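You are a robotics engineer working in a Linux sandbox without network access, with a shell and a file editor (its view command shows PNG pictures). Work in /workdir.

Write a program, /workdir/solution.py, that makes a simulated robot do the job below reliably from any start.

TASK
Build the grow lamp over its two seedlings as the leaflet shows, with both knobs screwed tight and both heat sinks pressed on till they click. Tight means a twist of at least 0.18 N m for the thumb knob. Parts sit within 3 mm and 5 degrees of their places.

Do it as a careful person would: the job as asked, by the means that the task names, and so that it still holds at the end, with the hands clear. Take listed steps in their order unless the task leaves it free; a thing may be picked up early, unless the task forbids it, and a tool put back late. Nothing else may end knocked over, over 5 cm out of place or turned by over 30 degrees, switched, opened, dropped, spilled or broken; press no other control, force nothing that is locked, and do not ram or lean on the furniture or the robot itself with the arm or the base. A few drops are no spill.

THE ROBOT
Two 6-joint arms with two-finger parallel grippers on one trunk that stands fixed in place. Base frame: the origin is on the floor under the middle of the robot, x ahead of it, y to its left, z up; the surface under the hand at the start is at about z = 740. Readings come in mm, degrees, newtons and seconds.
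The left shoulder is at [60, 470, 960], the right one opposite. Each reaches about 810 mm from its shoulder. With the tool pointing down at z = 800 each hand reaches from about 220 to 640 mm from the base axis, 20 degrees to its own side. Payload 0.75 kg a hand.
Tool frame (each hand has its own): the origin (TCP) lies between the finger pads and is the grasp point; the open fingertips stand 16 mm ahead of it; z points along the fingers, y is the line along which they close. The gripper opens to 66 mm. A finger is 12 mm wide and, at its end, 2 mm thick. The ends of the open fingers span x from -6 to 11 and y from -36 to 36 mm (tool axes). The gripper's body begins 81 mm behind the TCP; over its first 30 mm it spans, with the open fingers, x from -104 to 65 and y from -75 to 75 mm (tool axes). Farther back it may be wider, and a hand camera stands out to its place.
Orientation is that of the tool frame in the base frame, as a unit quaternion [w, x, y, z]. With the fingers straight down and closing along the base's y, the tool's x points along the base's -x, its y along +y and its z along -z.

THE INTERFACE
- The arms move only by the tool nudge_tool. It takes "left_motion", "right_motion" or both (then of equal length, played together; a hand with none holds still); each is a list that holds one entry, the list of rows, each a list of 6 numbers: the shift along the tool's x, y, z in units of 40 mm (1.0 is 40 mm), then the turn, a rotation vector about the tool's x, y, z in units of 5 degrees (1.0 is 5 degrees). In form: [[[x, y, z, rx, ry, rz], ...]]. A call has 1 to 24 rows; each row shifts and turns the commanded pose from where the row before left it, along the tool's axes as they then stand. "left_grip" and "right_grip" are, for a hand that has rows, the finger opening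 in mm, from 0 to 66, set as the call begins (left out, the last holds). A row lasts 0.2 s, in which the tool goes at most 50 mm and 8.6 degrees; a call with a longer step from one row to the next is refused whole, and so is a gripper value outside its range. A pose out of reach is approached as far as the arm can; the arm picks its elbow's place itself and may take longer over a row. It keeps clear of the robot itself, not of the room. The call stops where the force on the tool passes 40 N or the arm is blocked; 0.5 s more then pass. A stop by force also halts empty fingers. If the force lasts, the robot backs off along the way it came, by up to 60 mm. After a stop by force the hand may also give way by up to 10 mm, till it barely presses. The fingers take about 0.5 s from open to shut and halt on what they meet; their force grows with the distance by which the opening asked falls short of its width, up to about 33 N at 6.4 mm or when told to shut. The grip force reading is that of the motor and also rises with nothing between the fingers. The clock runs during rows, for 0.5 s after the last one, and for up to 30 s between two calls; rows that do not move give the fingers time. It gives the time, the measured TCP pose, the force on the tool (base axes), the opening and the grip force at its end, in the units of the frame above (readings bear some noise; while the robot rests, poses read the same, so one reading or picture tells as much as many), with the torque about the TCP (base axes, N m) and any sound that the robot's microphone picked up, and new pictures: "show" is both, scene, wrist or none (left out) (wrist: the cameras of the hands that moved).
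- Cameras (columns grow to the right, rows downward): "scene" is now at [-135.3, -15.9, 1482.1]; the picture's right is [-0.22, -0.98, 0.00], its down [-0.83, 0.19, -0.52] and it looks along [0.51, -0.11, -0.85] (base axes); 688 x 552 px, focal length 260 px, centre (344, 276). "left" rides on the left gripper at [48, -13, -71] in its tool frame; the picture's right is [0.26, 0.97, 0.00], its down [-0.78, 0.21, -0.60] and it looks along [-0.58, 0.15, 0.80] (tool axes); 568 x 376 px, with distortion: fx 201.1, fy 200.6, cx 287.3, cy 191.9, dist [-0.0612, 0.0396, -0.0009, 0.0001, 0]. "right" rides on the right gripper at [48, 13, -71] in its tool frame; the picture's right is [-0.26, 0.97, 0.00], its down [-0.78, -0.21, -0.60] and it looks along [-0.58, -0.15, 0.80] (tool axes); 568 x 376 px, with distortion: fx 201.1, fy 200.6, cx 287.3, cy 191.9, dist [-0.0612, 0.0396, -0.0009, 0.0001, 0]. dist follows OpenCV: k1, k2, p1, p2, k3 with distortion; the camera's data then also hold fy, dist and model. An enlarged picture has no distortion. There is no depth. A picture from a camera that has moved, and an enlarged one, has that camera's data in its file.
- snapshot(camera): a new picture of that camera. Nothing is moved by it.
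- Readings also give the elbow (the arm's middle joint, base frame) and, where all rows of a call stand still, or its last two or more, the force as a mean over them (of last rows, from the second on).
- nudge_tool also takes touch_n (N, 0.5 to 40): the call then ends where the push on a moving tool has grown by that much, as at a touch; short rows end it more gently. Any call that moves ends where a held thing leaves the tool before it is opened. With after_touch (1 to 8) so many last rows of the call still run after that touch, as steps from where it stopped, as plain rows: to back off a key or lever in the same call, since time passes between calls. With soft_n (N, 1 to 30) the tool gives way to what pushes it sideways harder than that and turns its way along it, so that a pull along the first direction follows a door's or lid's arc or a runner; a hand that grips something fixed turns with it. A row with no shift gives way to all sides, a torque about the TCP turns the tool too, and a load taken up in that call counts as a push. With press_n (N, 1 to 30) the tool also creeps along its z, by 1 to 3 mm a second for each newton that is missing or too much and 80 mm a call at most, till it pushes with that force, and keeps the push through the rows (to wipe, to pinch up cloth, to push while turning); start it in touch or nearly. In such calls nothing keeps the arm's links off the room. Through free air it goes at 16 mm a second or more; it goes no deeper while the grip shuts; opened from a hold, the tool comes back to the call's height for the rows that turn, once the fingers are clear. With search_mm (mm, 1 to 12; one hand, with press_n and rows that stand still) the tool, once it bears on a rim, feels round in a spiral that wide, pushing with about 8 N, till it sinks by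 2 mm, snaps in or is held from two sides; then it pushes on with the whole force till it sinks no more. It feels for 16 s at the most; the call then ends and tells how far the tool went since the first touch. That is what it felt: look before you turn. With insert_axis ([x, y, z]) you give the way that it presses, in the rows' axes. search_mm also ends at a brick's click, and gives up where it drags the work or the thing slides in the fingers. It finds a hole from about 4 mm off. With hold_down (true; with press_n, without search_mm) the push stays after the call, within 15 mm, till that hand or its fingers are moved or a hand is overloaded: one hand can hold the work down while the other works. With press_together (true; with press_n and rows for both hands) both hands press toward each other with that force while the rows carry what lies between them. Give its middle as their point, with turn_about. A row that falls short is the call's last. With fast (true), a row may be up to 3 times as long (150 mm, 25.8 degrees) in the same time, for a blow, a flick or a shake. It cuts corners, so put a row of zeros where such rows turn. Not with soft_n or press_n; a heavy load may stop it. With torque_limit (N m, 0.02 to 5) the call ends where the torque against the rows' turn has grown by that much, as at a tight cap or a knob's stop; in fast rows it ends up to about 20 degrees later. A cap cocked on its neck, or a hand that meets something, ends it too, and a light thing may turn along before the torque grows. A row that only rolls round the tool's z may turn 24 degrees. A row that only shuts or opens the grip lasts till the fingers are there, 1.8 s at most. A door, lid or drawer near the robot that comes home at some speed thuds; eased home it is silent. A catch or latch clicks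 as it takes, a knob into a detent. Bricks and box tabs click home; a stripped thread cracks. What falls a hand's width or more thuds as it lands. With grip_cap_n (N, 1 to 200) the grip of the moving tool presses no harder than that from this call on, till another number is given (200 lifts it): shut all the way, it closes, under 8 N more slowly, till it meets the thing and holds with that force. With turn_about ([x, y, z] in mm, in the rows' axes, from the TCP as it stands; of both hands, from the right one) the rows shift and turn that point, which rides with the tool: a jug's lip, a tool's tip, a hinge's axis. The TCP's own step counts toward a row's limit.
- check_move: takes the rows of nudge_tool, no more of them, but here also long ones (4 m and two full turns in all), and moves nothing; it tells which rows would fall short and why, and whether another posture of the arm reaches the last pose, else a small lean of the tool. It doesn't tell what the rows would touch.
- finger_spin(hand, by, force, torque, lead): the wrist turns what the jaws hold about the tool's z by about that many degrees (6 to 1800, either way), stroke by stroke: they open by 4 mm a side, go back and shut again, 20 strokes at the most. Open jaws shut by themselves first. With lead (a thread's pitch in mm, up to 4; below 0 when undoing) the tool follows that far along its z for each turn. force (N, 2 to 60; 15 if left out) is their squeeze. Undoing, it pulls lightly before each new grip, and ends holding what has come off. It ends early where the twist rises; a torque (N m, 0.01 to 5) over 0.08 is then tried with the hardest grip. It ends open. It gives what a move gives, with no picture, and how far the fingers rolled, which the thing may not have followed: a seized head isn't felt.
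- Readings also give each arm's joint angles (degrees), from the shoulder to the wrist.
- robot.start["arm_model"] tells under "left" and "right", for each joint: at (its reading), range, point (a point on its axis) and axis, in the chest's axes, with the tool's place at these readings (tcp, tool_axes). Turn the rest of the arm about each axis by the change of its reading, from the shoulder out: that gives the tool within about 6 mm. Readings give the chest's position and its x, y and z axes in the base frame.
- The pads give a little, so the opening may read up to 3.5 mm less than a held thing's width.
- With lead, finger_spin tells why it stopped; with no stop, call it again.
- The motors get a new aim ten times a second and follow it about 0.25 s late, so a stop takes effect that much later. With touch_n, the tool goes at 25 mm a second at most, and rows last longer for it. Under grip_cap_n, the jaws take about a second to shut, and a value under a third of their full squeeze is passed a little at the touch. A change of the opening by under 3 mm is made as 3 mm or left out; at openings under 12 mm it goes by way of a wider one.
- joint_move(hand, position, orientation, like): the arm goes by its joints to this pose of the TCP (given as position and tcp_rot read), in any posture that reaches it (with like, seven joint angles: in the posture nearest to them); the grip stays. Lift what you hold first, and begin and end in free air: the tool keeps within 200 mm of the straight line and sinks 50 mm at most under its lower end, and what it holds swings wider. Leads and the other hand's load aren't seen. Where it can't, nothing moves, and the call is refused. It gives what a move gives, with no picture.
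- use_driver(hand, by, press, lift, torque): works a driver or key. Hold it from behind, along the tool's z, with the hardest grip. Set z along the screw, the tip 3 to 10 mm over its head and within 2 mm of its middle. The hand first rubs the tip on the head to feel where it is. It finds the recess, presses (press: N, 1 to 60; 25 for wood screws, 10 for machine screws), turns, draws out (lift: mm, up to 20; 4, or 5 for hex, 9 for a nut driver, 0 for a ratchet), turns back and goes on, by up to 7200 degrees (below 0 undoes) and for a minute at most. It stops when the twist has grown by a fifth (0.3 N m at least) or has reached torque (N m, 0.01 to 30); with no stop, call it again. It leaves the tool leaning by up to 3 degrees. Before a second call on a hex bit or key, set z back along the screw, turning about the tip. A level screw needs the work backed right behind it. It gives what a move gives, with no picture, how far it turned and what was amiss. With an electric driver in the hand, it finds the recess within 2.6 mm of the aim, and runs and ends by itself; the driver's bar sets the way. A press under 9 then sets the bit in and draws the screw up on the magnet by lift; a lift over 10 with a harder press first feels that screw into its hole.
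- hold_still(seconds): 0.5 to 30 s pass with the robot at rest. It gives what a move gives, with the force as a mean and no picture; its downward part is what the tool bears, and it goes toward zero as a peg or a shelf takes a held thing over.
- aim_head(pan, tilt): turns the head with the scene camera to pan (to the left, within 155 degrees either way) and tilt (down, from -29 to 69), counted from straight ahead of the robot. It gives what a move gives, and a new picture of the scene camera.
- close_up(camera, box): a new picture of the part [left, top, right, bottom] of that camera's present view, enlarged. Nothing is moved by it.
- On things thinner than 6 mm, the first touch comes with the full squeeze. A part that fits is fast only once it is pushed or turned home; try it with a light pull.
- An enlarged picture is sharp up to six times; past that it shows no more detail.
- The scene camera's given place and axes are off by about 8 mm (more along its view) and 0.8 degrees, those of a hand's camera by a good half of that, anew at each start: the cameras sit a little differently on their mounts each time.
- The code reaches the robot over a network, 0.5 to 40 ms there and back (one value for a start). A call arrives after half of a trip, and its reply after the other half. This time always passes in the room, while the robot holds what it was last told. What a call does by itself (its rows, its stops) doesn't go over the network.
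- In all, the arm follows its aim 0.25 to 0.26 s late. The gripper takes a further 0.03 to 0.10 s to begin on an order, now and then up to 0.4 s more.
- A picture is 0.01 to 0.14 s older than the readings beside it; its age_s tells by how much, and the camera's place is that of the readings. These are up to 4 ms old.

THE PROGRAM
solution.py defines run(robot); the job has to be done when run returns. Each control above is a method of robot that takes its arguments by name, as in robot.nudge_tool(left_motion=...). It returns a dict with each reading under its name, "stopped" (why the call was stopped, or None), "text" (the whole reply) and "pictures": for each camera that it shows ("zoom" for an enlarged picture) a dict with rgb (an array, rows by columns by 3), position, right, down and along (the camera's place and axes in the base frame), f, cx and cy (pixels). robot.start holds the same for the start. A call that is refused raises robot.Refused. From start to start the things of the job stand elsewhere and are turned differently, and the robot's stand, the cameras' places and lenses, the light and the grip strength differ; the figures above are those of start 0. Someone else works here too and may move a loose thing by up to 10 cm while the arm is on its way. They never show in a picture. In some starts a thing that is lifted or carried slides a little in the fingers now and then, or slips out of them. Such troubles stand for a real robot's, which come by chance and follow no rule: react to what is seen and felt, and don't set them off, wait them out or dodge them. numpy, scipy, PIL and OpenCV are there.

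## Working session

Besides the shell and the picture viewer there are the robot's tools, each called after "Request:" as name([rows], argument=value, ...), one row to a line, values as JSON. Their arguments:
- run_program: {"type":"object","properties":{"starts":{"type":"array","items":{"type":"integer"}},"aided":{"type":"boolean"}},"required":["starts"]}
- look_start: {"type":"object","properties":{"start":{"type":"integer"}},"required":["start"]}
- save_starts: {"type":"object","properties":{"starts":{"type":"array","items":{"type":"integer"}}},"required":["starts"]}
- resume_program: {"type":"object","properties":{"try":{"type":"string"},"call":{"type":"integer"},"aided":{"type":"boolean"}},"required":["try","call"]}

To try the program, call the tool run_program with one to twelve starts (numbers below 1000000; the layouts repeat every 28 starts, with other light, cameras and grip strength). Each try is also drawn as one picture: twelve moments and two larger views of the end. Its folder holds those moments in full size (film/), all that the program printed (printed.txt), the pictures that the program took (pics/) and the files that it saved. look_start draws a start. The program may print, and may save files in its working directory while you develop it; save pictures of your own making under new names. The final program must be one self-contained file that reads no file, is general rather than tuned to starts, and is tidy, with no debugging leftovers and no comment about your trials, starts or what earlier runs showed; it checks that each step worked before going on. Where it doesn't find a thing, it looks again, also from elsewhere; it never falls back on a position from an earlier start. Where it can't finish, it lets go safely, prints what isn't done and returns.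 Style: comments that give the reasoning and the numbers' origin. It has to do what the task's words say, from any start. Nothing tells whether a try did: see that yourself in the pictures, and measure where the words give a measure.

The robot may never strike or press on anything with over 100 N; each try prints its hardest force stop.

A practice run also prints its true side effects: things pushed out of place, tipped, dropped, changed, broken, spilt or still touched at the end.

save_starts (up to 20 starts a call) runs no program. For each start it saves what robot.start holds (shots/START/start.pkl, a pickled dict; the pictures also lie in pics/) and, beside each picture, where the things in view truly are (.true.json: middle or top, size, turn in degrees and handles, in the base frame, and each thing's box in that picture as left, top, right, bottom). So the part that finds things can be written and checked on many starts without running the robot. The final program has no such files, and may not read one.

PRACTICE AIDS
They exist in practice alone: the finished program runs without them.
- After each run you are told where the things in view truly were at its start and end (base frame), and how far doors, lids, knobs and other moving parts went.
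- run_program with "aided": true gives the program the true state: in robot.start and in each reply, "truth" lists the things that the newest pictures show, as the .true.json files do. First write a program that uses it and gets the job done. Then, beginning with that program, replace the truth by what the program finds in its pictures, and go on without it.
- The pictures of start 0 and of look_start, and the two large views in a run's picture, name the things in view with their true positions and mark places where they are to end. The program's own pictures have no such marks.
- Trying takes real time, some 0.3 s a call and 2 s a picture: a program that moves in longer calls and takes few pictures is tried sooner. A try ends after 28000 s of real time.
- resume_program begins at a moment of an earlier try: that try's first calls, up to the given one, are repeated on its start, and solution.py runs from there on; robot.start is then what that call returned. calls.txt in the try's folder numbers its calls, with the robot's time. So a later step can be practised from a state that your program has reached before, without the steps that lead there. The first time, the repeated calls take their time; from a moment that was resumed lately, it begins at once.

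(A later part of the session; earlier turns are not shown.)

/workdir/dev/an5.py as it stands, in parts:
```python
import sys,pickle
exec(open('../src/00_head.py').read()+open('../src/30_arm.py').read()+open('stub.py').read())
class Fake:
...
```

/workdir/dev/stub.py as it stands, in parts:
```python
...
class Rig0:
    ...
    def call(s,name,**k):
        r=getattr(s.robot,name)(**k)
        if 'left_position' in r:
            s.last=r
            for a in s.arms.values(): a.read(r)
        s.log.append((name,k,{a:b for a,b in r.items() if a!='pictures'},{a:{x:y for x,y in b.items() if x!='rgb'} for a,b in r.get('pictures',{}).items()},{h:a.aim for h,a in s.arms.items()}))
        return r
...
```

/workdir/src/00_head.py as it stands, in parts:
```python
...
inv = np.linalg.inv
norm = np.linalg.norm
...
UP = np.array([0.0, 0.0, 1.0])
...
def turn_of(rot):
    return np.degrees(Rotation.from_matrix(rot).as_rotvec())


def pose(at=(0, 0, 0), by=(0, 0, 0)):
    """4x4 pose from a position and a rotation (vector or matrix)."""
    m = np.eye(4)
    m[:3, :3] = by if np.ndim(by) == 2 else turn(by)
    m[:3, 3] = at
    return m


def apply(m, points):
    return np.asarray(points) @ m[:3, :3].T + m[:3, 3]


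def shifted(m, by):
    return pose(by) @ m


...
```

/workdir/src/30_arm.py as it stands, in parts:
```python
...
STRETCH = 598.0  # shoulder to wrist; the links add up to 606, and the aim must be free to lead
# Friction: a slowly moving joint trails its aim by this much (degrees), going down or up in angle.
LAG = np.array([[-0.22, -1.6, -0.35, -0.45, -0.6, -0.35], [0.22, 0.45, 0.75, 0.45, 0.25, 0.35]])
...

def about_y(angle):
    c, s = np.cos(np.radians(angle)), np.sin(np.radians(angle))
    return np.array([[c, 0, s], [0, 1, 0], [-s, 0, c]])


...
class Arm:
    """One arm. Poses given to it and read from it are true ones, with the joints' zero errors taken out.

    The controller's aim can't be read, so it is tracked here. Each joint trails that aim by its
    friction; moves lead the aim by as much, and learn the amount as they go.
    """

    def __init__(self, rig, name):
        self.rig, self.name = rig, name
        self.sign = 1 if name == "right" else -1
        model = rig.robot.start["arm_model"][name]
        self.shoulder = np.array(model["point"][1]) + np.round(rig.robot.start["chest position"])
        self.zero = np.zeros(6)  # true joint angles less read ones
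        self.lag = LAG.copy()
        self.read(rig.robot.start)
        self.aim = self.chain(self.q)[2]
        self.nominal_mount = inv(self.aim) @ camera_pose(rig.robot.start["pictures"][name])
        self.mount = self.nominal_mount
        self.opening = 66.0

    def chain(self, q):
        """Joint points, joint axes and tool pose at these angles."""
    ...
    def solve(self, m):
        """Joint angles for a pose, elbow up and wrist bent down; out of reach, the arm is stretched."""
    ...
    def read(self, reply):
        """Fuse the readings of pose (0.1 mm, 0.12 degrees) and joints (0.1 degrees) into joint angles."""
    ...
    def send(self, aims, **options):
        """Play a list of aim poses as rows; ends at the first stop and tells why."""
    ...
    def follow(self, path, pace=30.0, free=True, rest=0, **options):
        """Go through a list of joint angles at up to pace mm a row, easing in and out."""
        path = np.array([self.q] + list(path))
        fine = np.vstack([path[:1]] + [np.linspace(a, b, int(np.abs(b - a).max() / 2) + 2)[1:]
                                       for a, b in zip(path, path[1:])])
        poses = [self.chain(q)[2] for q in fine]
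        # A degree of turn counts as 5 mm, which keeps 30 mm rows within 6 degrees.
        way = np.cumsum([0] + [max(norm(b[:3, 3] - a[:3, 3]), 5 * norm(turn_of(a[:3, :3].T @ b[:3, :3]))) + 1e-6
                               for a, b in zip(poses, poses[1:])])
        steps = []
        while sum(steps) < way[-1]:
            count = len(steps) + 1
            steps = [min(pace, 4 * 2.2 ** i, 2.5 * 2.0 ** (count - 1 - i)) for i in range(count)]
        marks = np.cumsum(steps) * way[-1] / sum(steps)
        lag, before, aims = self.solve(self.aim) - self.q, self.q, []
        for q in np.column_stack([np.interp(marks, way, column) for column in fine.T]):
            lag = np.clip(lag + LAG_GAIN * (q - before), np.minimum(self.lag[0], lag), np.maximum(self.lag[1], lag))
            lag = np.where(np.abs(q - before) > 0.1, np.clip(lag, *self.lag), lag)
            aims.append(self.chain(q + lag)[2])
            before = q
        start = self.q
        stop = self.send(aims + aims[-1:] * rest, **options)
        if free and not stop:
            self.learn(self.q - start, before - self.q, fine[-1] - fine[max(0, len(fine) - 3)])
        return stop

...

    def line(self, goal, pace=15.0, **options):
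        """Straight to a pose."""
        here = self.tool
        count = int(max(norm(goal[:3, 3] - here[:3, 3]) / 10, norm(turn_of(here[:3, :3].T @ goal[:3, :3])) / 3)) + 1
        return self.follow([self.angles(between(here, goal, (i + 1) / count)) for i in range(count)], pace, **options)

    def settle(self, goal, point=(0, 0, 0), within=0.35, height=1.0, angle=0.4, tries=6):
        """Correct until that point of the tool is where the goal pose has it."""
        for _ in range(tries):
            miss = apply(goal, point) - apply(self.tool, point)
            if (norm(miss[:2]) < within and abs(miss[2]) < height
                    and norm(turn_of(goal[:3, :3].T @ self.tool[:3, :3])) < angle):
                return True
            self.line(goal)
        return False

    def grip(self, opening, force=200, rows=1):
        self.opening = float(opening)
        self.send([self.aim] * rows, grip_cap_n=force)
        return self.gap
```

```bash
cd /workdir
python3 - <<'E'
s=open('src/30_arm.py').read()
a=s.index('# Friction: a slowly'); b=s.index('\n\ndef about_y')
s=s[:a]+'''# A sliding joint trails its aim by this much (degrees); the shoulder's share grows with the arm's reach.
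FRICTION = np.array([0.13, 0.0, 0.40, 0.22, 0.22, 0.18])
SHOULDER_FRICTION = 0.0022  # degrees per mm of reach
SLIP = np.array([0.05, 0.09, 0.10, 0.12, 0.12, 0.12])  # scatter of where a joint sticks again (degrees)
'''+s[b:]
s=s.replace('''    The controller's aim can't be read, so it is tracked here. Each joint trails that aim by its
    friction; moves lead the aim by as much, and learn the amount as they go.''','''    The controller's aim can't be read, so it is tracked here. Each joint trails that aim by its
    friction and sags a little; moves lead the aim by the one and learn the other as they go.''')
s=s.replace('''        self.lag = LAG.copy()
''','''        self.bias = np.array([0, -0.4, 0.1, 0, -0.2, 0])  # aim less angle, friction aside
        self.way = np.zeros(6)  # -1 to 1: which way each joint last slid
''')
a=s.index('        lag, before, aims = self.solve'); b=s.index('    def line(self')
s=s[:a]+'''        start, before, aims = self.q, self.q, []
        self.way *= 0.6  # a joint that is not needed is eased, or it would creep on
        for q in np.column_stack([np.interp(marks, way, column) for column in fine.T]):
            self.way = np.clip(self.way + (q - before) / 0.03, -1, 1)
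            friction = FRICTION.copy()
            friction[1] = SHOULDER_FRICTION * norm((self.chain(q)[0][3] - self.shoulder)[:2])
            aims.append(self.chain(q + self.bias + self.way * friction)[2])
            before = q
        stop = self.send(aims + aims[-1:] * rest, **options)
        if free and not stop:
            driven = (np.abs(self.way) > 0.9) & (np.abs(before - start) > 0.02)
            self.bias += 0.8 * driven * np.clip(before - self.q, -1, 1)
        return stop

'''+s[b:]
a=s.index('    def settle('); b=s.index('    def grip(')
s=s[:a]+'''    def settle(self, goal, point=(0, 0, 0), side=0.5, height=1.5, tilt=0.7, spin=1.0, tries=5):
        """Bring that point of the tool to where the goal pose has it, within these tolerances.

        Every joint that slides adds its own scatter, so only those move that are worth it.
        """
        weight = 1 / np.array([side, side, height, tilt, tilt, spin])
        for left in range(tries, -1, -1):
            points, axes, here = self.chain(self.q + self.zero)
            miss = weight * np.r_[apply(goal, point) - apply(here, point), turn_of(goal[:3, :3] @ here[:3, :3].T)]
            worst = max(norm(miss[:2]), *np.abs(miss[2:]))
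            if worst < 1 or not left:
                return worst
            slope = weight[:, None] * np.vstack([np.radians(np.cross(axes, apply(here, point) - points).T), axes.T])
            options = []
            for used in list(itertools.product((0, 1), repeat=6))[1:]:
                part = slope * used
                step = np.linalg.solve(part.T @ part + 0.3 * np.eye(6), part.T @ miss)
                options.append((norm(miss - part @ step) ** 2 + 0.5 * norm(part * SLIP) ** 2, used, step))
            self.follow([self.q + min(options)[2]])

'''+s[b:]
open('src/30_arm.py','w').write(s)
E
cat > src/20_vision.py <<'E'

# ---------------------------------------------------------------- pictures and outline fitting

def camera_pose(picture):
    u, _, v = np.linalg.svd(np.column_stack([picture["right"], picture["down"], picture["along"]]))
    return pose(picture["position"], u @ v)


class View:
    """An enlarged (so undistorted) picture, with the camera's pose and whatever blocks its sight."""

    def __init__(self, picture, camera, blockers=()):
        self.rgb = picture["rgb"]
        self.lab = cv2.cvtColor(self.rgb.astype(np.float32) / 255, cv2.COLOR_RGB2Lab)
        self.f = picture["f"]
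        self.middle = np.array([picture["cx"], picture["cy"]]) - 0.5
        self.size = np.array(self.rgb.shape[1::-1])
        self.camera = camera
        self.blocked = np.zeros(self.rgb.shape[:2], np.uint8)
        for corners in blockers:
            self.block(corners)

    def pixels(self, points, camera=None):
        seen = apply(inv(self.camera if camera is None else camera), points)
        return self.middle + self.f * seen[..., :2] / np.maximum(seen[..., 2:], 5.0)

    def block(self, corners):
        """Mark the picture of a convex body as not to be trusted."""
        hull = cv2.convexHull(np.clip(self.pixels(corners), -2e4, 2e4).astype(np.int32))
        cv2.fillConvexPoly(self.blocked, hull, 1)

    def open_at(self, uv):
        x, y = np.clip(np.round(uv), 0, self.size - 1).astype(int).T
        return (uv > 3).all(1) & (uv < self.size - 4).all(1) & (self.blocked[y, x] == 0)

    def on_plane(self, uv, height):
        ray = self.camera[:3, :3] @ np.append((np.asarray(uv) - self.middle) / self.f, 1)
        return self.camera[:3, 3] + ray * (height - self.camera[2, 3]) / ray[2]

    def scale(self, point):
        """Pixels per mm at that point."""
        return self.f / max(apply(inv(self.camera), point)[2], 20.0)

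    def outline(self, shape, m, others=()):
        """The edges of the shape at pose m that this view shows: samples, pixels, outward normals."""
        eye = self.camera[:3, 3]
        edges = shape.edges(apply(inv(m), eye))
        points = apply(m, edges.at)
        uv = self.pixels(points)
        keep = self.open_at(uv)
        for other, where in others:
            keep[keep] = ~other.hides(apply(inv(where), points[keep]), apply(inv(where), eye))
        edges, points, uv = edges.only(keep), points[keep], uv[keep]
        along = self.pixels(points + 0.05 * edges.along @ m[:3, :3].T) - uv
        normal = along[:, ::-1] * (1, -1) / (norm(along, axis=1)[:, None] + 1e-9)
        outward = self.pixels(points + 0.05 * edges.out @ m[:3, :3].T) - uv
        return edges, uv, normal * np.where((normal * outward).sum(1) < 0, -1, 1)[:, None]

    def find_edges(self, edges, uv, normal, span):
        """Look span pixels either way along each normal; gives the offsets and strengths of the best steps."""
        steps = np.arange(-span - 2, span + 2.01, 0.5)
        profile = 0
        for aside in (-2, -1, 0, 1, 2):
            at = (uv + aside * normal[:, ::-1] * (1, -1))[:, None] + steps[:, None] * normal[:, None]
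            profile = profile + cv2.remap(self.lab, at.astype(np.float32), None, cv2.INTER_LINEAR,
                                          borderMode=cv2.BORDER_REPLICATE) / 5
        change, steps = profile[:, :-4] - profile[:, 4:], steps[2:-2]
        # Against other things a part's colour says which way the step must go; a crease may go either way.
        strength = np.where(edges.hue.any(1)[:, None], np.maximum((change * edges.hue[:, None]).sum(2), 0),
                            norm(change, axis=2))
        peak = np.zeros(strength.shape, bool)
        peak[:, 1:-1] = (strength[:, 1:-1] >= strength[:, 2:]) & (strength[:, 1:-1] > strength[:, :-2])
        best = np.clip((np.sqrt(strength) * peak * np.exp(-(steps / span) ** 2)).argmax(1), 1, len(steps) - 2)
        a, b, c = (strength[np.arange(len(uv)), best + k] for k in (-1, 0, 1))
        offset = steps[best] + 0.25 * np.clip((a - c) / np.minimum(a - 2 * b + c, -1e-6), -2, 2)
        return offset, b * peak[np.arange(len(uv)), best]

    def search(self, shape, guesses, radius, others=()):
        """Slide the outline at each guessed pose over the picture by up to radius mm; gives the best pose."""
        scale = self.scale(guesses[0][:3, 3])
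        shrink = max(1.0, 0.8 * scale, radius * scale / 30)
        small = cv2.resize(cv2.GaussianBlur(self.lab, (0, 0), 0.7 * shrink), None, fx=1 / shrink, fy=1 / shrink)
        reach = int(radius * scale / shrink) + 1
        slope = [cv2.copyMakeBorder(cv2.Sobel(small, cv2.CV_32F, dx, 1 - dx) / 4, *[reach + 1] * 4, cv2.BORDER_CONSTANT)
                 for dx in (1, 0)]
        maps, best = {}, (-np.inf, guesses[0])
        for m in guesses:
            edges, uv, normal = self.outline(shape, m, others)
            total = np.zeros((2 * reach + 1,) * 2, np.float32)
            sector = np.round(np.arctan2(normal[:, 1], normal[:, 0]) * 8 / np.pi).astype(int) % 16
            for (x, y), k, hue, weight in zip(np.round((uv + 0.5) / shrink + 0.5).astype(int), sector, edges.hue,
                                              edges.weight):
                key = (k, *hue)
                if key not in maps:
                    c, s = np.cos(k * np.pi / 8), np.sin(k * np.pi / 8)
                    across, along = -(c * slope[0] + s * slope[1]), c * slope[1] - s * slope[0]
                    step = np.maximum(across @ hue, 0) if hue.any() else norm(across, axis=2)
                    maps[key] = np.tanh(np.maximum(step - norm(along, axis=2), 0) / 5).astype(np.float32)
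                total += weight * maps[key][y:y + 2 * reach + 1, x:x + 2 * reach + 1]
            total /= edges.weight.sum() + 3
            if len(uv) and total.max() > best[0]:
                shift = (np.array(np.unravel_index(total.argmax(), total.shape))[::-1] - reach) * shrink
                anchor = apply(m, edges.at.mean(0))
                best = total.max(), shifted(m, self.on_plane(self.pixels(anchor) + shift, anchor[2]) - anchor)
        return best[1]


def edge_weights(edges, offset, strength, span):
    """Faint edges and those far off the outline count for little."""
    return edges.weight * np.clip(strength / 8, 0, 1) / (1 + (offset / (0.3 * span)) ** 2) ** 2


def fit(views, shape, start, freedom, spans=(2.5, 1.5, 1.0, 0.7), others=(), prior=None):
    """Refine a pose till the shape's edges lie on those in the views.

    freedom is how far the pose may be from the prior (shifts, turns; in the part's axes), spans how far
    edges are sought in each round (mm). Gives the pose and the share of the outline that is matched.
    """
    m, prior, stiffness = start, start if prior is None else prior, np.diag(1 / np.square(freedom, dtype=float))
    share = 0.0
    for span_mm in spans:
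        found = []
        for view in views:
            edges, uv, normal = view.outline(shape, m, others)
            if len(uv):
                span = max(2.0, span_mm * view.scale(m[:3, 3]))
                offset, strength = view.find_edges(edges, uv, normal, span)
                found.append((view, edges, uv + offset[:, None] * normal, normal, strength, span))
        if not found:
            return m, 0.0
        for _ in range(3):
            drift = inv(prior) @ m
            lhs, rhs = stiffness.copy(), -stiffness @ np.r_[drift[:3, 3], turn_of(drift[:3, :3])]
            matched = total = 0
            for view, edges, target, normal, strength, span in found:
                miss = [((view.pixels(apply(m @ pose(d[:3], d[3:]), edges.at)) - target) * normal).sum(1)
                        for d in np.vstack([np.zeros(6), 0.01 * np.eye(6)])]
                slope = (np.column_stack(miss[1:]) - miss[0][:, None]) / 0.01
                # Neighbouring samples err alike, so each is taken as good to half a search span only.
                weight = edge_weights(edges, miss[0], strength, span) / (0.5 * span) ** 2
                lhs += slope.T @ (weight[:, None] * slope)
                rhs -= slope.T @ (weight * miss[0])
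                matched += edges.weight[(np.abs(miss[0]) < 0.55 * span) & (strength > 2.5)].sum()
                total += edges.weight.sum()
            step = np.linalg.solve(lhs, rhs)
            m, share = m @ pose(step[:3], step[3:]), matched / (total + 3)
    return m, share

E
cat > src/10_shapes.py <<'E'

# ---------------------------------------------------------------- shapes

# In Lab: the direction in which each colour differs from the table and the other parts.
BLACK, WHITE, GREEN, BLUE = (-1, 0, 0), (0.6, 0, -0.8), (-0.3, -0.95, 0), (-0.5, 0, -0.87)
PINK, CLAY, WOOD, STEEL = (0, 0.87, -0.5), (-0.45, 0.85, 0.25), (-0.7, 0.3, 0.65), (0, 0, 0)


class Edges:
    """Edge samples: place, direction, outward direction, expected colour step, weight."""

    def __init__(self, table):
        self.table = table
        self.at, self.along, self.out, self.hue = (table[:, i:i + 3] for i in (0, 3, 6, 9))
        self.weight = table[:, 12]

    def only(self, keep):
        return Edges(self.table[keep])


class Solid:
    """A profile swept round an upright axis, or round a rectangle of half sizes core.

    The profile runs counter-clockwise in (radius, height). Each point carries the weight of its ring of
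    edges where that is an outline and where it is a crease, and that of the side edges up to the next point.
    """

    def __init__(self, hue, profile, at=(0, 0), core=None, spacing=2.5):
        self.hue, self.at, self.core, self.spacing = hue, np.array([*at, 0.0]), core, spacing
        self.profile = np.array([[*point, 0, 0, 0][:5] for point in profile], float)
        self.corner = self.profile[:, :2].min(0) - 0.2
        cells = np.round((self.profile[:, :2] - self.corner) * 10).astype(np.int32)
        filled = cv2.fillPoly(np.zeros(cells.max(0)[::-1] + 3, np.uint8), [cells], 1)
        self.filled = cv2.erode(filled, np.ones((3, 3), np.uint8)) > 0

    def radius(self, points):
        x, y = points[..., 0] - self.at[0], points[..., 1] - self.at[1]
        if self.core is None:
            return np.hypot(x, y)
        return np.maximum(np.maximum(np.abs(x) - self.core[0], np.abs(y) - self.core[1]), 0)

    def contains(self, points):
        rows, columns = self.filled.shape
        r = np.clip((np.maximum(self.radius(points), 0.2) - self.corner[0]) * 10 + 0.5, 0, columns - 1)
        z = np.clip((points[..., 2] - self.corner[1]) * 10 + 0.5, 0, rows - 1)
        return self.filled[z.astype(int), r.astype(int)]

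    def ring(self, r, z):
        """Points round the solid and the level outward direction at each."""
        if self.core is None:
            angle = np.linspace(0, 2 * np.pi, max(12, int(2 * np.pi * r / self.spacing)), endpoint=False)
            out = np.column_stack([np.cos(angle), np.sin(angle), 0 * angle])
            return r * out + z * UP, out
        points, outs = [], []
        for axis, sign in itertools.product((0, 1), (-1, 1)):
            half = self.core[1 - axis] + r
            count = max(3, int(2 * half / self.spacing))
            out = np.tile(sign * np.eye(3)[axis], (count, 1))
            points.append((self.core[axis] + r) * out + z * UP
                          + np.outer(np.linspace(-half, half, count + 2)[1:-1], np.eye(3)[1 - axis]))
            outs.append(out)
        return np.vstack(points), np.vstack(outs)

    def edges(self, eye):
        """Rows of edge samples that face the eye; an edge is an outline where only one of its faces does."""
        eye, rows = eye - self.at, [np.zeros((0, 13))]

        def add(points, along, first, second, outline, crease):
            facing = sum(((eye - points) * face).sum(1) > 0 for face in (first, second))
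            weight = np.choose(facing, [0, outline, crease])
            rows.append(np.column_stack([points + self.at, along + 0 * points, first + second + 0 * points,
                                         np.outer(facing == 1, self.hue), weight])[weight > 0])

        run = np.roll(self.profile[:, :2], -1, 0) - self.profile[:, :2]
        normals = run[:, ::-1] * (1, -1) / norm(run, axis=1)[:, None]
        for i, (r, z, outline, crease, side) in enumerate(self.profile):
            (nr, nz), (dr, dz) = normals[i], run[i]
            if outline or crease:
                points, out = self.ring(r, z)
                add(points, np.cross(UP, out), normals[i - 1, 0] * out + normals[i - 1, 1] * UP, nr * out + nz * UP,
                    outline, crease)
            if not side:
                continue
            part = np.linspace(0, 1, max(2, int(norm(run[i]) / self.spacing)) + 2)[1:-1, None]
            if self.core is not None:
                for sx, sy in itertools.product((-1, 1), (-1, 1)):
                    out = np.array([sx, sy, 0])
                    points = out * (*self.core, 0) + (r + part * dr) * out + (z + part * dz) * UP
                    add(points, dr * out + dz * UP, np.array([sx * nr, 0, nz]), np.array([0, sy * nr, nz]), side,
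                        0.3 * side)
                continue
            grazing = (r - nz * (eye[2] - z) / nr) / np.hypot(*eye[:2])
            for sign in (-1, 1) if abs(grazing) < 0.9 else ():
                angle = np.arctan2(eye[1], eye[0]) + sign * np.arccos(grazing)
                out = np.array([np.cos(angle), np.sin(angle), 0])
                row = np.r_[dr * out + dz * UP, nr * out + nz * UP, self.hue, side]
                rows.append(np.column_stack([self.at + (r + part * dr) * out + (z + part * dz) * UP,
                                             np.tile(row, (len(part), 1))]))
        return np.vstack(rows)


class Shape:
    """Solids with upright bores (x, y, radius) through them. The origin is the middle of the foot."""

    def __init__(self, *solids, bores=()):
        self.solids, self.bores = solids, bores
        self.hull = np.vstack([solid.ring(r, z)[0] + solid.at for solid in solids for r, z in solid.profile[:, :2]])
        self.low, self.high = self.hull.min(0) - 0.5, self.hull.max(0) + 0.5

    def contains(self, points, hue=None):
        inside = np.zeros(points.shape[:-1], bool)
        for solid in self.solids:
            if hue is None or solid.hue == hue:
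                inside |= solid.contains(points)
        for x, y, r in self.bores:
            inside &= np.hypot(points[..., 0] - x, points[..., 1] - y) > r + 0.1
        return inside

    def hides(self, points, eye, hue=None, sign=1):
        """Whether the shape lies on the way from each point to the eye (sign -1: behind the point)."""
        ray = sign * (eye - points) / norm(eye - points, axis=1)[:, None] + 1e-9
        ends = np.sort([(self.low - points) / ray, (self.high - points) / ray], axis=0)
        enter, leave = np.maximum(ends[0].max(1), 0.8), ends[1].min(1)
        hit = enter < leave
        depth = enter[hit, None] + np.outer((leave - enter)[hit], np.linspace(0, 1, 40) ** 1.5)
        hit[hit] = self.contains(points[hit, None] + depth[..., None] * ray[hit, None], hue).any(1)
        return hit

    def edges(self, eye):
        tables = []
        for solid in self.solids:
            edges = Edges(solid.edges(eye))
            # An outline that lies over more of the same colour is only a crease.
            own = edges.hue.any(1) & self.hides(edges.at + 0.5 * edges.out, eye, solid.hue, -1)
            edges.hue[own] = 0
            edges.weight[own] *= 0.4
            tables.append(edges.table)
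        edges = Edges(np.vstack(tables))
        return edges.only(~self.hides(edges.at + 0.1 * edges.out, eye))

E
cd runs/008_start0/pics; python3 - <<'E'
import cv2,numpy as np
def f(n,b,g=0.55):
    im=cv2.imread(n+'_zoom.png')[b[1]:b[3],b[0]:b[2]]; im=((im/255.)**g*255).astype(np.uint8); return cv2.resize(im,None,fx=1.5,fy=1.5,interpolation=cv2.INTER_CUBIC)
a=[f('158',(140,0,440,300)),f('168',(140,10,440,310)),f('149',(130,60,430,360),.45)]
b=[f('321',(130,30,430,330)),f('331',(150,0,450,300)),f('547',(130,70,430,370))]
cv2.imwrite('/workdir/pics/a.png',np.vstack([np.hstack(a),np.hstack(b)]))
E
```

```text
(no output)
```

View /workdir/pics/a.png

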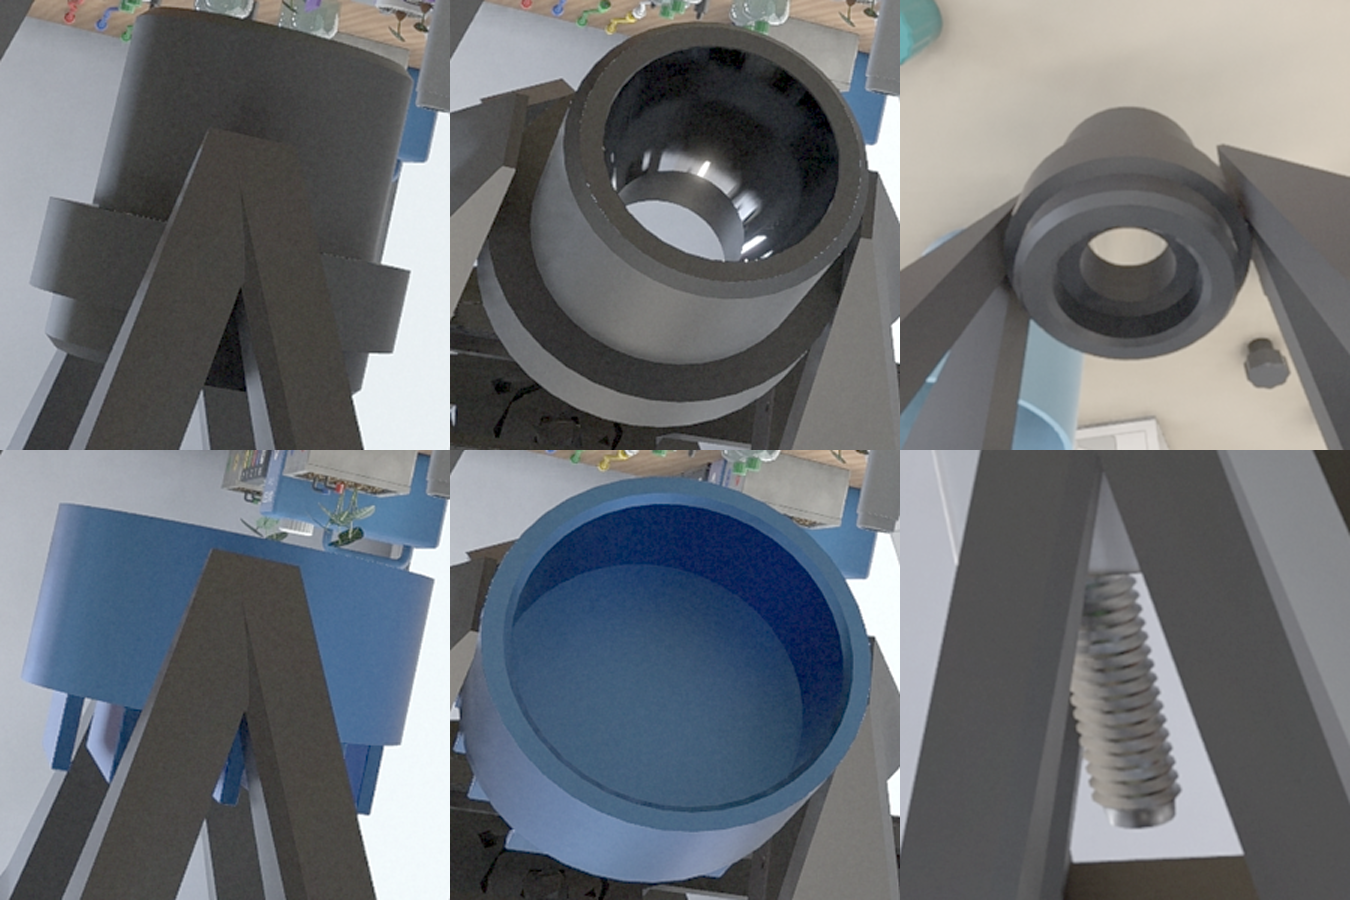

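```bash
cd /workdir && ls -la . src dev runs && cat src/00_head.py src/10_shapes.py
```

```text
.:
total 56
drwxr-xr-x  8 agent agent  4096 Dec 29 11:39 .
drwxr-xr-x 22 root  root   4096 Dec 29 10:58 ..
drwxr-xr-x  2 agent agent  4096 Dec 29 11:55 dev
-rw-r--r--  1 agent agent   602 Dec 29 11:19 lay.py
drwxr-xr-x  2 agent agent  4096 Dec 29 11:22 pics
drwxr-xr-x 11 agent agent  4096 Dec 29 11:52 runs
drwxr-xr-x 42 agent agent  4096 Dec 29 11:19 shots
-rw-r--r--  1 agent agent 13247 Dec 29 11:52 solution.py
drwxr-xr-x  2 agent agent  4096 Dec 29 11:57 src
drwxr-xr-x  3 agent agent  4096 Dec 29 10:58 start0

dev:
total 752
drwxr-xr-x 2 agent agent   4096 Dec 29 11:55 .
drwxr-xr-x 8 agent agent   4096 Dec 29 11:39 ..
-rw-r--r-- 1 agent agent    599 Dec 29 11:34 an3.py
-rw-r--r-- 1 agent agent   1331 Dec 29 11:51 an5.py
-rw-r--r-- 1 agent agent    185 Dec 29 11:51 an6.py
-rw-r--r-- 1 agent agent    767 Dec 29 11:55 an7.py
-rw-r--r-- 1 agent agent    628 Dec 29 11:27 data.py
-rw-r--r-- 1 agent agent   1231 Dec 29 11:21 e1.py
-rw-r--r-- 1 agent agent   1528 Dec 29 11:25 e2.py
-rw-r--r-- 1 agent agent   1012 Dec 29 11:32 e3.py
-rw-r--r-- 1 agent agent   2515 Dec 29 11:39 e4.py
-rw-r--r-- 1 agent agent   1211 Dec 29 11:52 e5.py
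-rw-r--r-- 1 agent agent   2920 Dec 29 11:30 geo1.py
-rw-r--r-- 1 agent agent   2480 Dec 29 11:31 geo2.py
-rw-r--r-- 1 agent agent   1051 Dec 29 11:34 kin0.py
-rw-r--r-- 1 agent agent   2406 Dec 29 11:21 lib0.py
-rw-r--r-- 1 agent agent 680604 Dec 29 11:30 poses1.pkl
-rw-r--r-- 1 agent agent    779 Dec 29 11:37 rect.py
-rw-r--r-- 1 agent agent    603 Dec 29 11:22 sheet.py
-rw-r--r-- 1 agent agent   1116 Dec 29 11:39 stub.py
-rw-r--r-- 1 agent agent   4904 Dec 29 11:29 vis0.py

runs:
total 44
drwxr-xr-x 11 agent agent 4096 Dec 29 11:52 .
drwxr-xr-x  8 agent agent 4096 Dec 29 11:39 ..
drwxr-xr-x  3 agent agent 4096 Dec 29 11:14 002_start1
drwxr-xr-x  4 agent agent 4096 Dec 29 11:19 004_start0
drwxr-xr-x  4 agent agent 4096 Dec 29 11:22 005_start0
drwxr-xr-x  4 agent agent 4096 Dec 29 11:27 006_start0
drwxr-xr-x  4 agent agent 4096 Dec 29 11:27 006_start28
drwxr-xr-x  4 agent agent 4096 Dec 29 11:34 007_start0
drwxr-xr-x  4 agent agent 4096 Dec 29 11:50 008_start0
drwxr-xr-x  4 agent agent 4096 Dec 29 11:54 009_start1
drwxr-xr-x  4 agent agent 4096 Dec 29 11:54 009_start2

src:
total 44
drwxr-xr-x 2 agent agent 4096 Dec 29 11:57 .
drwxr-xr-x 8 agent agent 4096 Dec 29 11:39 ..
-rw-r--r-- 1 agent agent 1790 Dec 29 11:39 00_head.py
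-rw-r--r-- 1 agent agent 7202 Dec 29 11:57 10_shapes.py
-rw-r--r-- 1 agent agent 8345 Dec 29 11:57 20_vision.py
-rw-r--r-- 1 agent agent 9405 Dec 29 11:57 30_arm.py
import itertools
import re

import cv2
import numpy as np
from scipy import ndimage
from scipy.spatial.transform import Rotation

inv = np.linalg.inv
norm = np.linalg.norm
TABLE = 740.0  # height of the work top (task text)
UP = np.array([0.0, 0.0, 1.0])


class Trouble(Exception):
    """A step did not work out."""


# ---------------------------------------------------------------- poses (mm, degrees)

def turn(vector):
    return cv2.Rodrigues(np.radians(np.asarray(vector, float)))[0]


def turn_of(rot):
    return np.degrees(Rotation.from_matrix(rot).as_rotvec())


def pose(at=(0, 0, 0), by=(0, 0, 0)):
    """4x4 pose from a position and a rotation (vector or matrix)."""
    m = np.eye(4)
    m[:3, :3] = by if np.ndim(by) == 2 else turn(by)
    m[:3, 3] = at
    return m


def apply(m, points):
    return np.asarray(points) @ m[:3, :3].T + m[:3, 3]


def shifted(m, by):
    return pose(by) @ m


def raised(m, height):
    return shifted(m, height * UP)


def yaw_of(m):
    return np.degrees(np.arctan2(m[1, 0], m[0, 0]))


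def tilt_of(m):
    return np.degrees(np.arccos(np.clip(m[2, 2], -1, 1)))


def upright(at, yaw=0.0):
    return pose(at, (0, 0, yaw))


def wrap(angle, period=360.0):
    return (angle + period / 2) % period - period / 2


def between(a, b, part):
    """The pose that part of the straight way from a to b."""
    return pose(a[:3, 3] + part * (b[:3, 3] - a[:3, 3]),
                turn(part * turn_of(b[:3, :3] @ a[:3, :3].T)) @ a[:3, :3])


def tool_pose(at, heading=0.0, lean=0.0):
    """Fingers down, then leant towards heading; they close level, across the heading.

    The hand camera looks along the heading. With a positive lean it hangs under the fingers.
    """
    return pose(at, turn((0, 0, heading)) @ turn((0, 180 - lean, 0)))


# ---------------------------------------------------------------- shapes

# In Lab: the direction in which each colour differs from the table and the other parts.
BLACK, WHITE, GREEN, BLUE = (-1, 0, 0), (0.6, 0, -0.8), (-0.3, -0.95, 0), (-0.5, 0, -0.87)
PINK, CLAY, WOOD, STEEL = (0, 0.87, -0.5), (-0.45, 0.85, 0.25), (-0.7, 0.3, 0.65), (0, 0, 0)


class Edges:
    """Edge samples: place, direction, outward direction, expected colour step, weight."""

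    def __init__(self, table):
        self.table = table
        self.at, self.along, self.out, self.hue = (table[:, i:i + 3] for i in (0, 3, 6, 9))
        self.weight = table[:, 12]

    def only(self, keep):
        return Edges(self.table[keep])


class Solid:
    """A profile swept round an upright axis, or round a rectangle of half sizes core.

    The profile runs counter-clockwise in (radius, height). Each point carries the weight of its ring of
    edges where that is an outline and where it is a crease, and that of the side edges up to the next point.
    """

    def __init__(self, hue, profile, at=(0, 0), core=None, spacing=2.5):
        self.hue, self.at, self.core, self.spacing = hue, np.array([*at, 0.0]), core, spacing
        self.profile = np.array([[*point, 0, 0, 0][:5] for point in profile], float)
        self.corner = self.profile[:, :2].min(0) - 0.2
        cells = np.round((self.profile[:, :2] - self.corner) * 10).astype(np.int32)
        filled = cv2.fillPoly(np.zeros(cells.max(0)[::-1] + 3, np.uint8), [cells], 1)
        self.filled = cv2.erode(filled, np.ones((3, 3), np.uint8)) > 0

    def radius(self, points):
        x, y = points[..., 0] - self.at[0], points[..., 1] - self.at[1]
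        if self.core is None:
            return np.hypot(x, y)
        return np.maximum(np.maximum(np.abs(x) - self.core[0], np.abs(y) - self.core[1]), 0)

    def contains(self, points):
        rows, columns = self.filled.shape
        r = np.clip((np.maximum(self.radius(points), 0.2) - self.corner[0]) * 10 + 0.5, 0, columns - 1)
        z = np.clip((points[..., 2] - self.corner[1]) * 10 + 0.5, 0, rows - 1)
        return self.filled[z.astype(int), r.astype(int)]

    def ring(self, r, z):
        """Points round the solid and the level outward direction at each."""
        if self.core is None:
            angle = np.linspace(0, 2 * np.pi, max(12, int(2 * np.pi * r / self.spacing)), endpoint=False)
            out = np.column_stack([np.cos(angle), np.sin(angle), 0 * angle])
            return r * out + z * UP, out
        points, outs = [], []
        for axis, sign in itertools.product((0, 1), (-1, 1)):
            half = self.core[1 - axis] + r
            count = max(3, int(2 * half / self.spacing))
            out = np.tile(sign * np.eye(3)[axis], (count, 1))
            points.append((self.core[axis] + r) * out + z * UP
                          + np.outer(np.linspace(-half, half, count + 2)[1:-1], np.eye(3)[1 - axis]))
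            outs.append(out)
        return np.vstack(points), np.vstack(outs)

    def edges(self, eye):
        """Rows of edge samples that face the eye; an edge is an outline where only one of its faces does."""
        eye, rows = eye - self.at, [np.zeros((0, 13))]

        def add(points, along, first, second, outline, crease):
            facing = sum(((eye - points) * face).sum(1) > 0 for face in (first, second))
            weight = np.choose(facing, [0, outline, crease])
            rows.append(np.column_stack([points + self.at, along + 0 * points, first + second + 0 * points,
                                         np.outer(facing == 1, self.hue), weight])[weight > 0])

        run = np.roll(self.profile[:, :2], -1, 0) - self.profile[:, :2]
        normals = run[:, ::-1] * (1, -1) / norm(run, axis=1)[:, None]
        for i, (r, z, outline, crease, side) in enumerate(self.profile):
            (nr, nz), (dr, dz) = normals[i], run[i]
            if outline or crease:
                points, out = self.ring(r, z)
                add(points, np.cross(UP, out), normals[i - 1, 0] * out + normals[i - 1, 1] * UP, nr * out + nz * UP,
                    outline, crease)
            if not side:
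                continue
            part = np.linspace(0, 1, max(2, int(norm(run[i]) / self.spacing)) + 2)[1:-1, None]
            if self.core is not None:
                for sx, sy in itertools.product((-1, 1), (-1, 1)):
                    out = np.array([sx, sy, 0])
                    points = out * (*self.core, 0) + (r + part * dr) * out + (z + part * dz) * UP
                    add(points, dr * out + dz * UP, np.array([sx * nr, 0, nz]), np.array([0, sy * nr, nz]), side,
                        0.3 * side)
                continue
            grazing = (r - nz * (eye[2] - z) / nr) / np.hypot(*eye[:2])
            for sign in (-1, 1) if abs(grazing) < 0.9 else ():
                angle = np.arctan2(eye[1], eye[0]) + sign * np.arccos(grazing)
                out = np.array([np.cos(angle), np.sin(angle), 0])
                row = np.r_[dr * out + dz * UP, nr * out + nz * UP, self.hue, side]
                rows.append(np.column_stack([self.at + (r + part * dr) * out + (z + part * dz) * UP,
                                             np.tile(row, (len(part), 1))]))
        return np.vstack(rows)


class Shape:
    """Solids with upright bores (x, y, radius) through them. The origin is the middle of the foot."""

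    def __init__(self, *solids, bores=()):
        self.solids, self.bores = solids, bores
        self.hull = np.vstack([solid.ring(r, z)[0] + solid.at for solid in solids for r, z in solid.profile[:, :2]])
        self.low, self.high = self.hull.min(0) - 0.5, self.hull.max(0) + 0.5

    def contains(self, points, hue=None):
        inside = np.zeros(points.shape[:-1], bool)
        for solid in self.solids:
            if hue is None or solid.hue == hue:
                inside |= solid.contains(points)
        for x, y, r in self.bores:
            inside &= np.hypot(points[..., 0] - x, points[..., 1] - y) > r + 0.1
        return inside

    def hides(self, points, eye, hue=None, sign=1):
        """Whether the shape lies on the way from each point to the eye (sign -1: behind the point)."""
        ray = sign * (eye - points) / norm(eye - points, axis=1)[:, None] + 1e-9
        ends = np.sort([(self.low - points) / ray, (self.high - points) / ray], axis=0)
        enter, leave = np.maximum(ends[0].max(1), 0.8), ends[1].min(1)
        hit = enter < leave
        depth = enter[hit, None] + np.outer((leave - enter)[hit], np.linspace(0, 1, 40) ** 1.5)
        hit[hit] = self.contains(points[hit, None] + depth[..., None] * ray[hit, None], hue).any(1)
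        return hit

    def edges(self, eye):
        tables = []
        for solid in self.solids:
            edges = Edges(solid.edges(eye))
            # An outline that lies over more of the same colour is only a crease.
            own = edges.hue.any(1) & self.hides(edges.at + 0.5 * edges.out, eye, solid.hue, -1)
            edges.hue[own] = 0
            edges.weight[own] *= 0.4
            tables.append(edges.table)
        edges = Edges(np.vstack(tables))
        return edges.only(~self.hides(edges.at + 0.1 * edges.out, eye))
```

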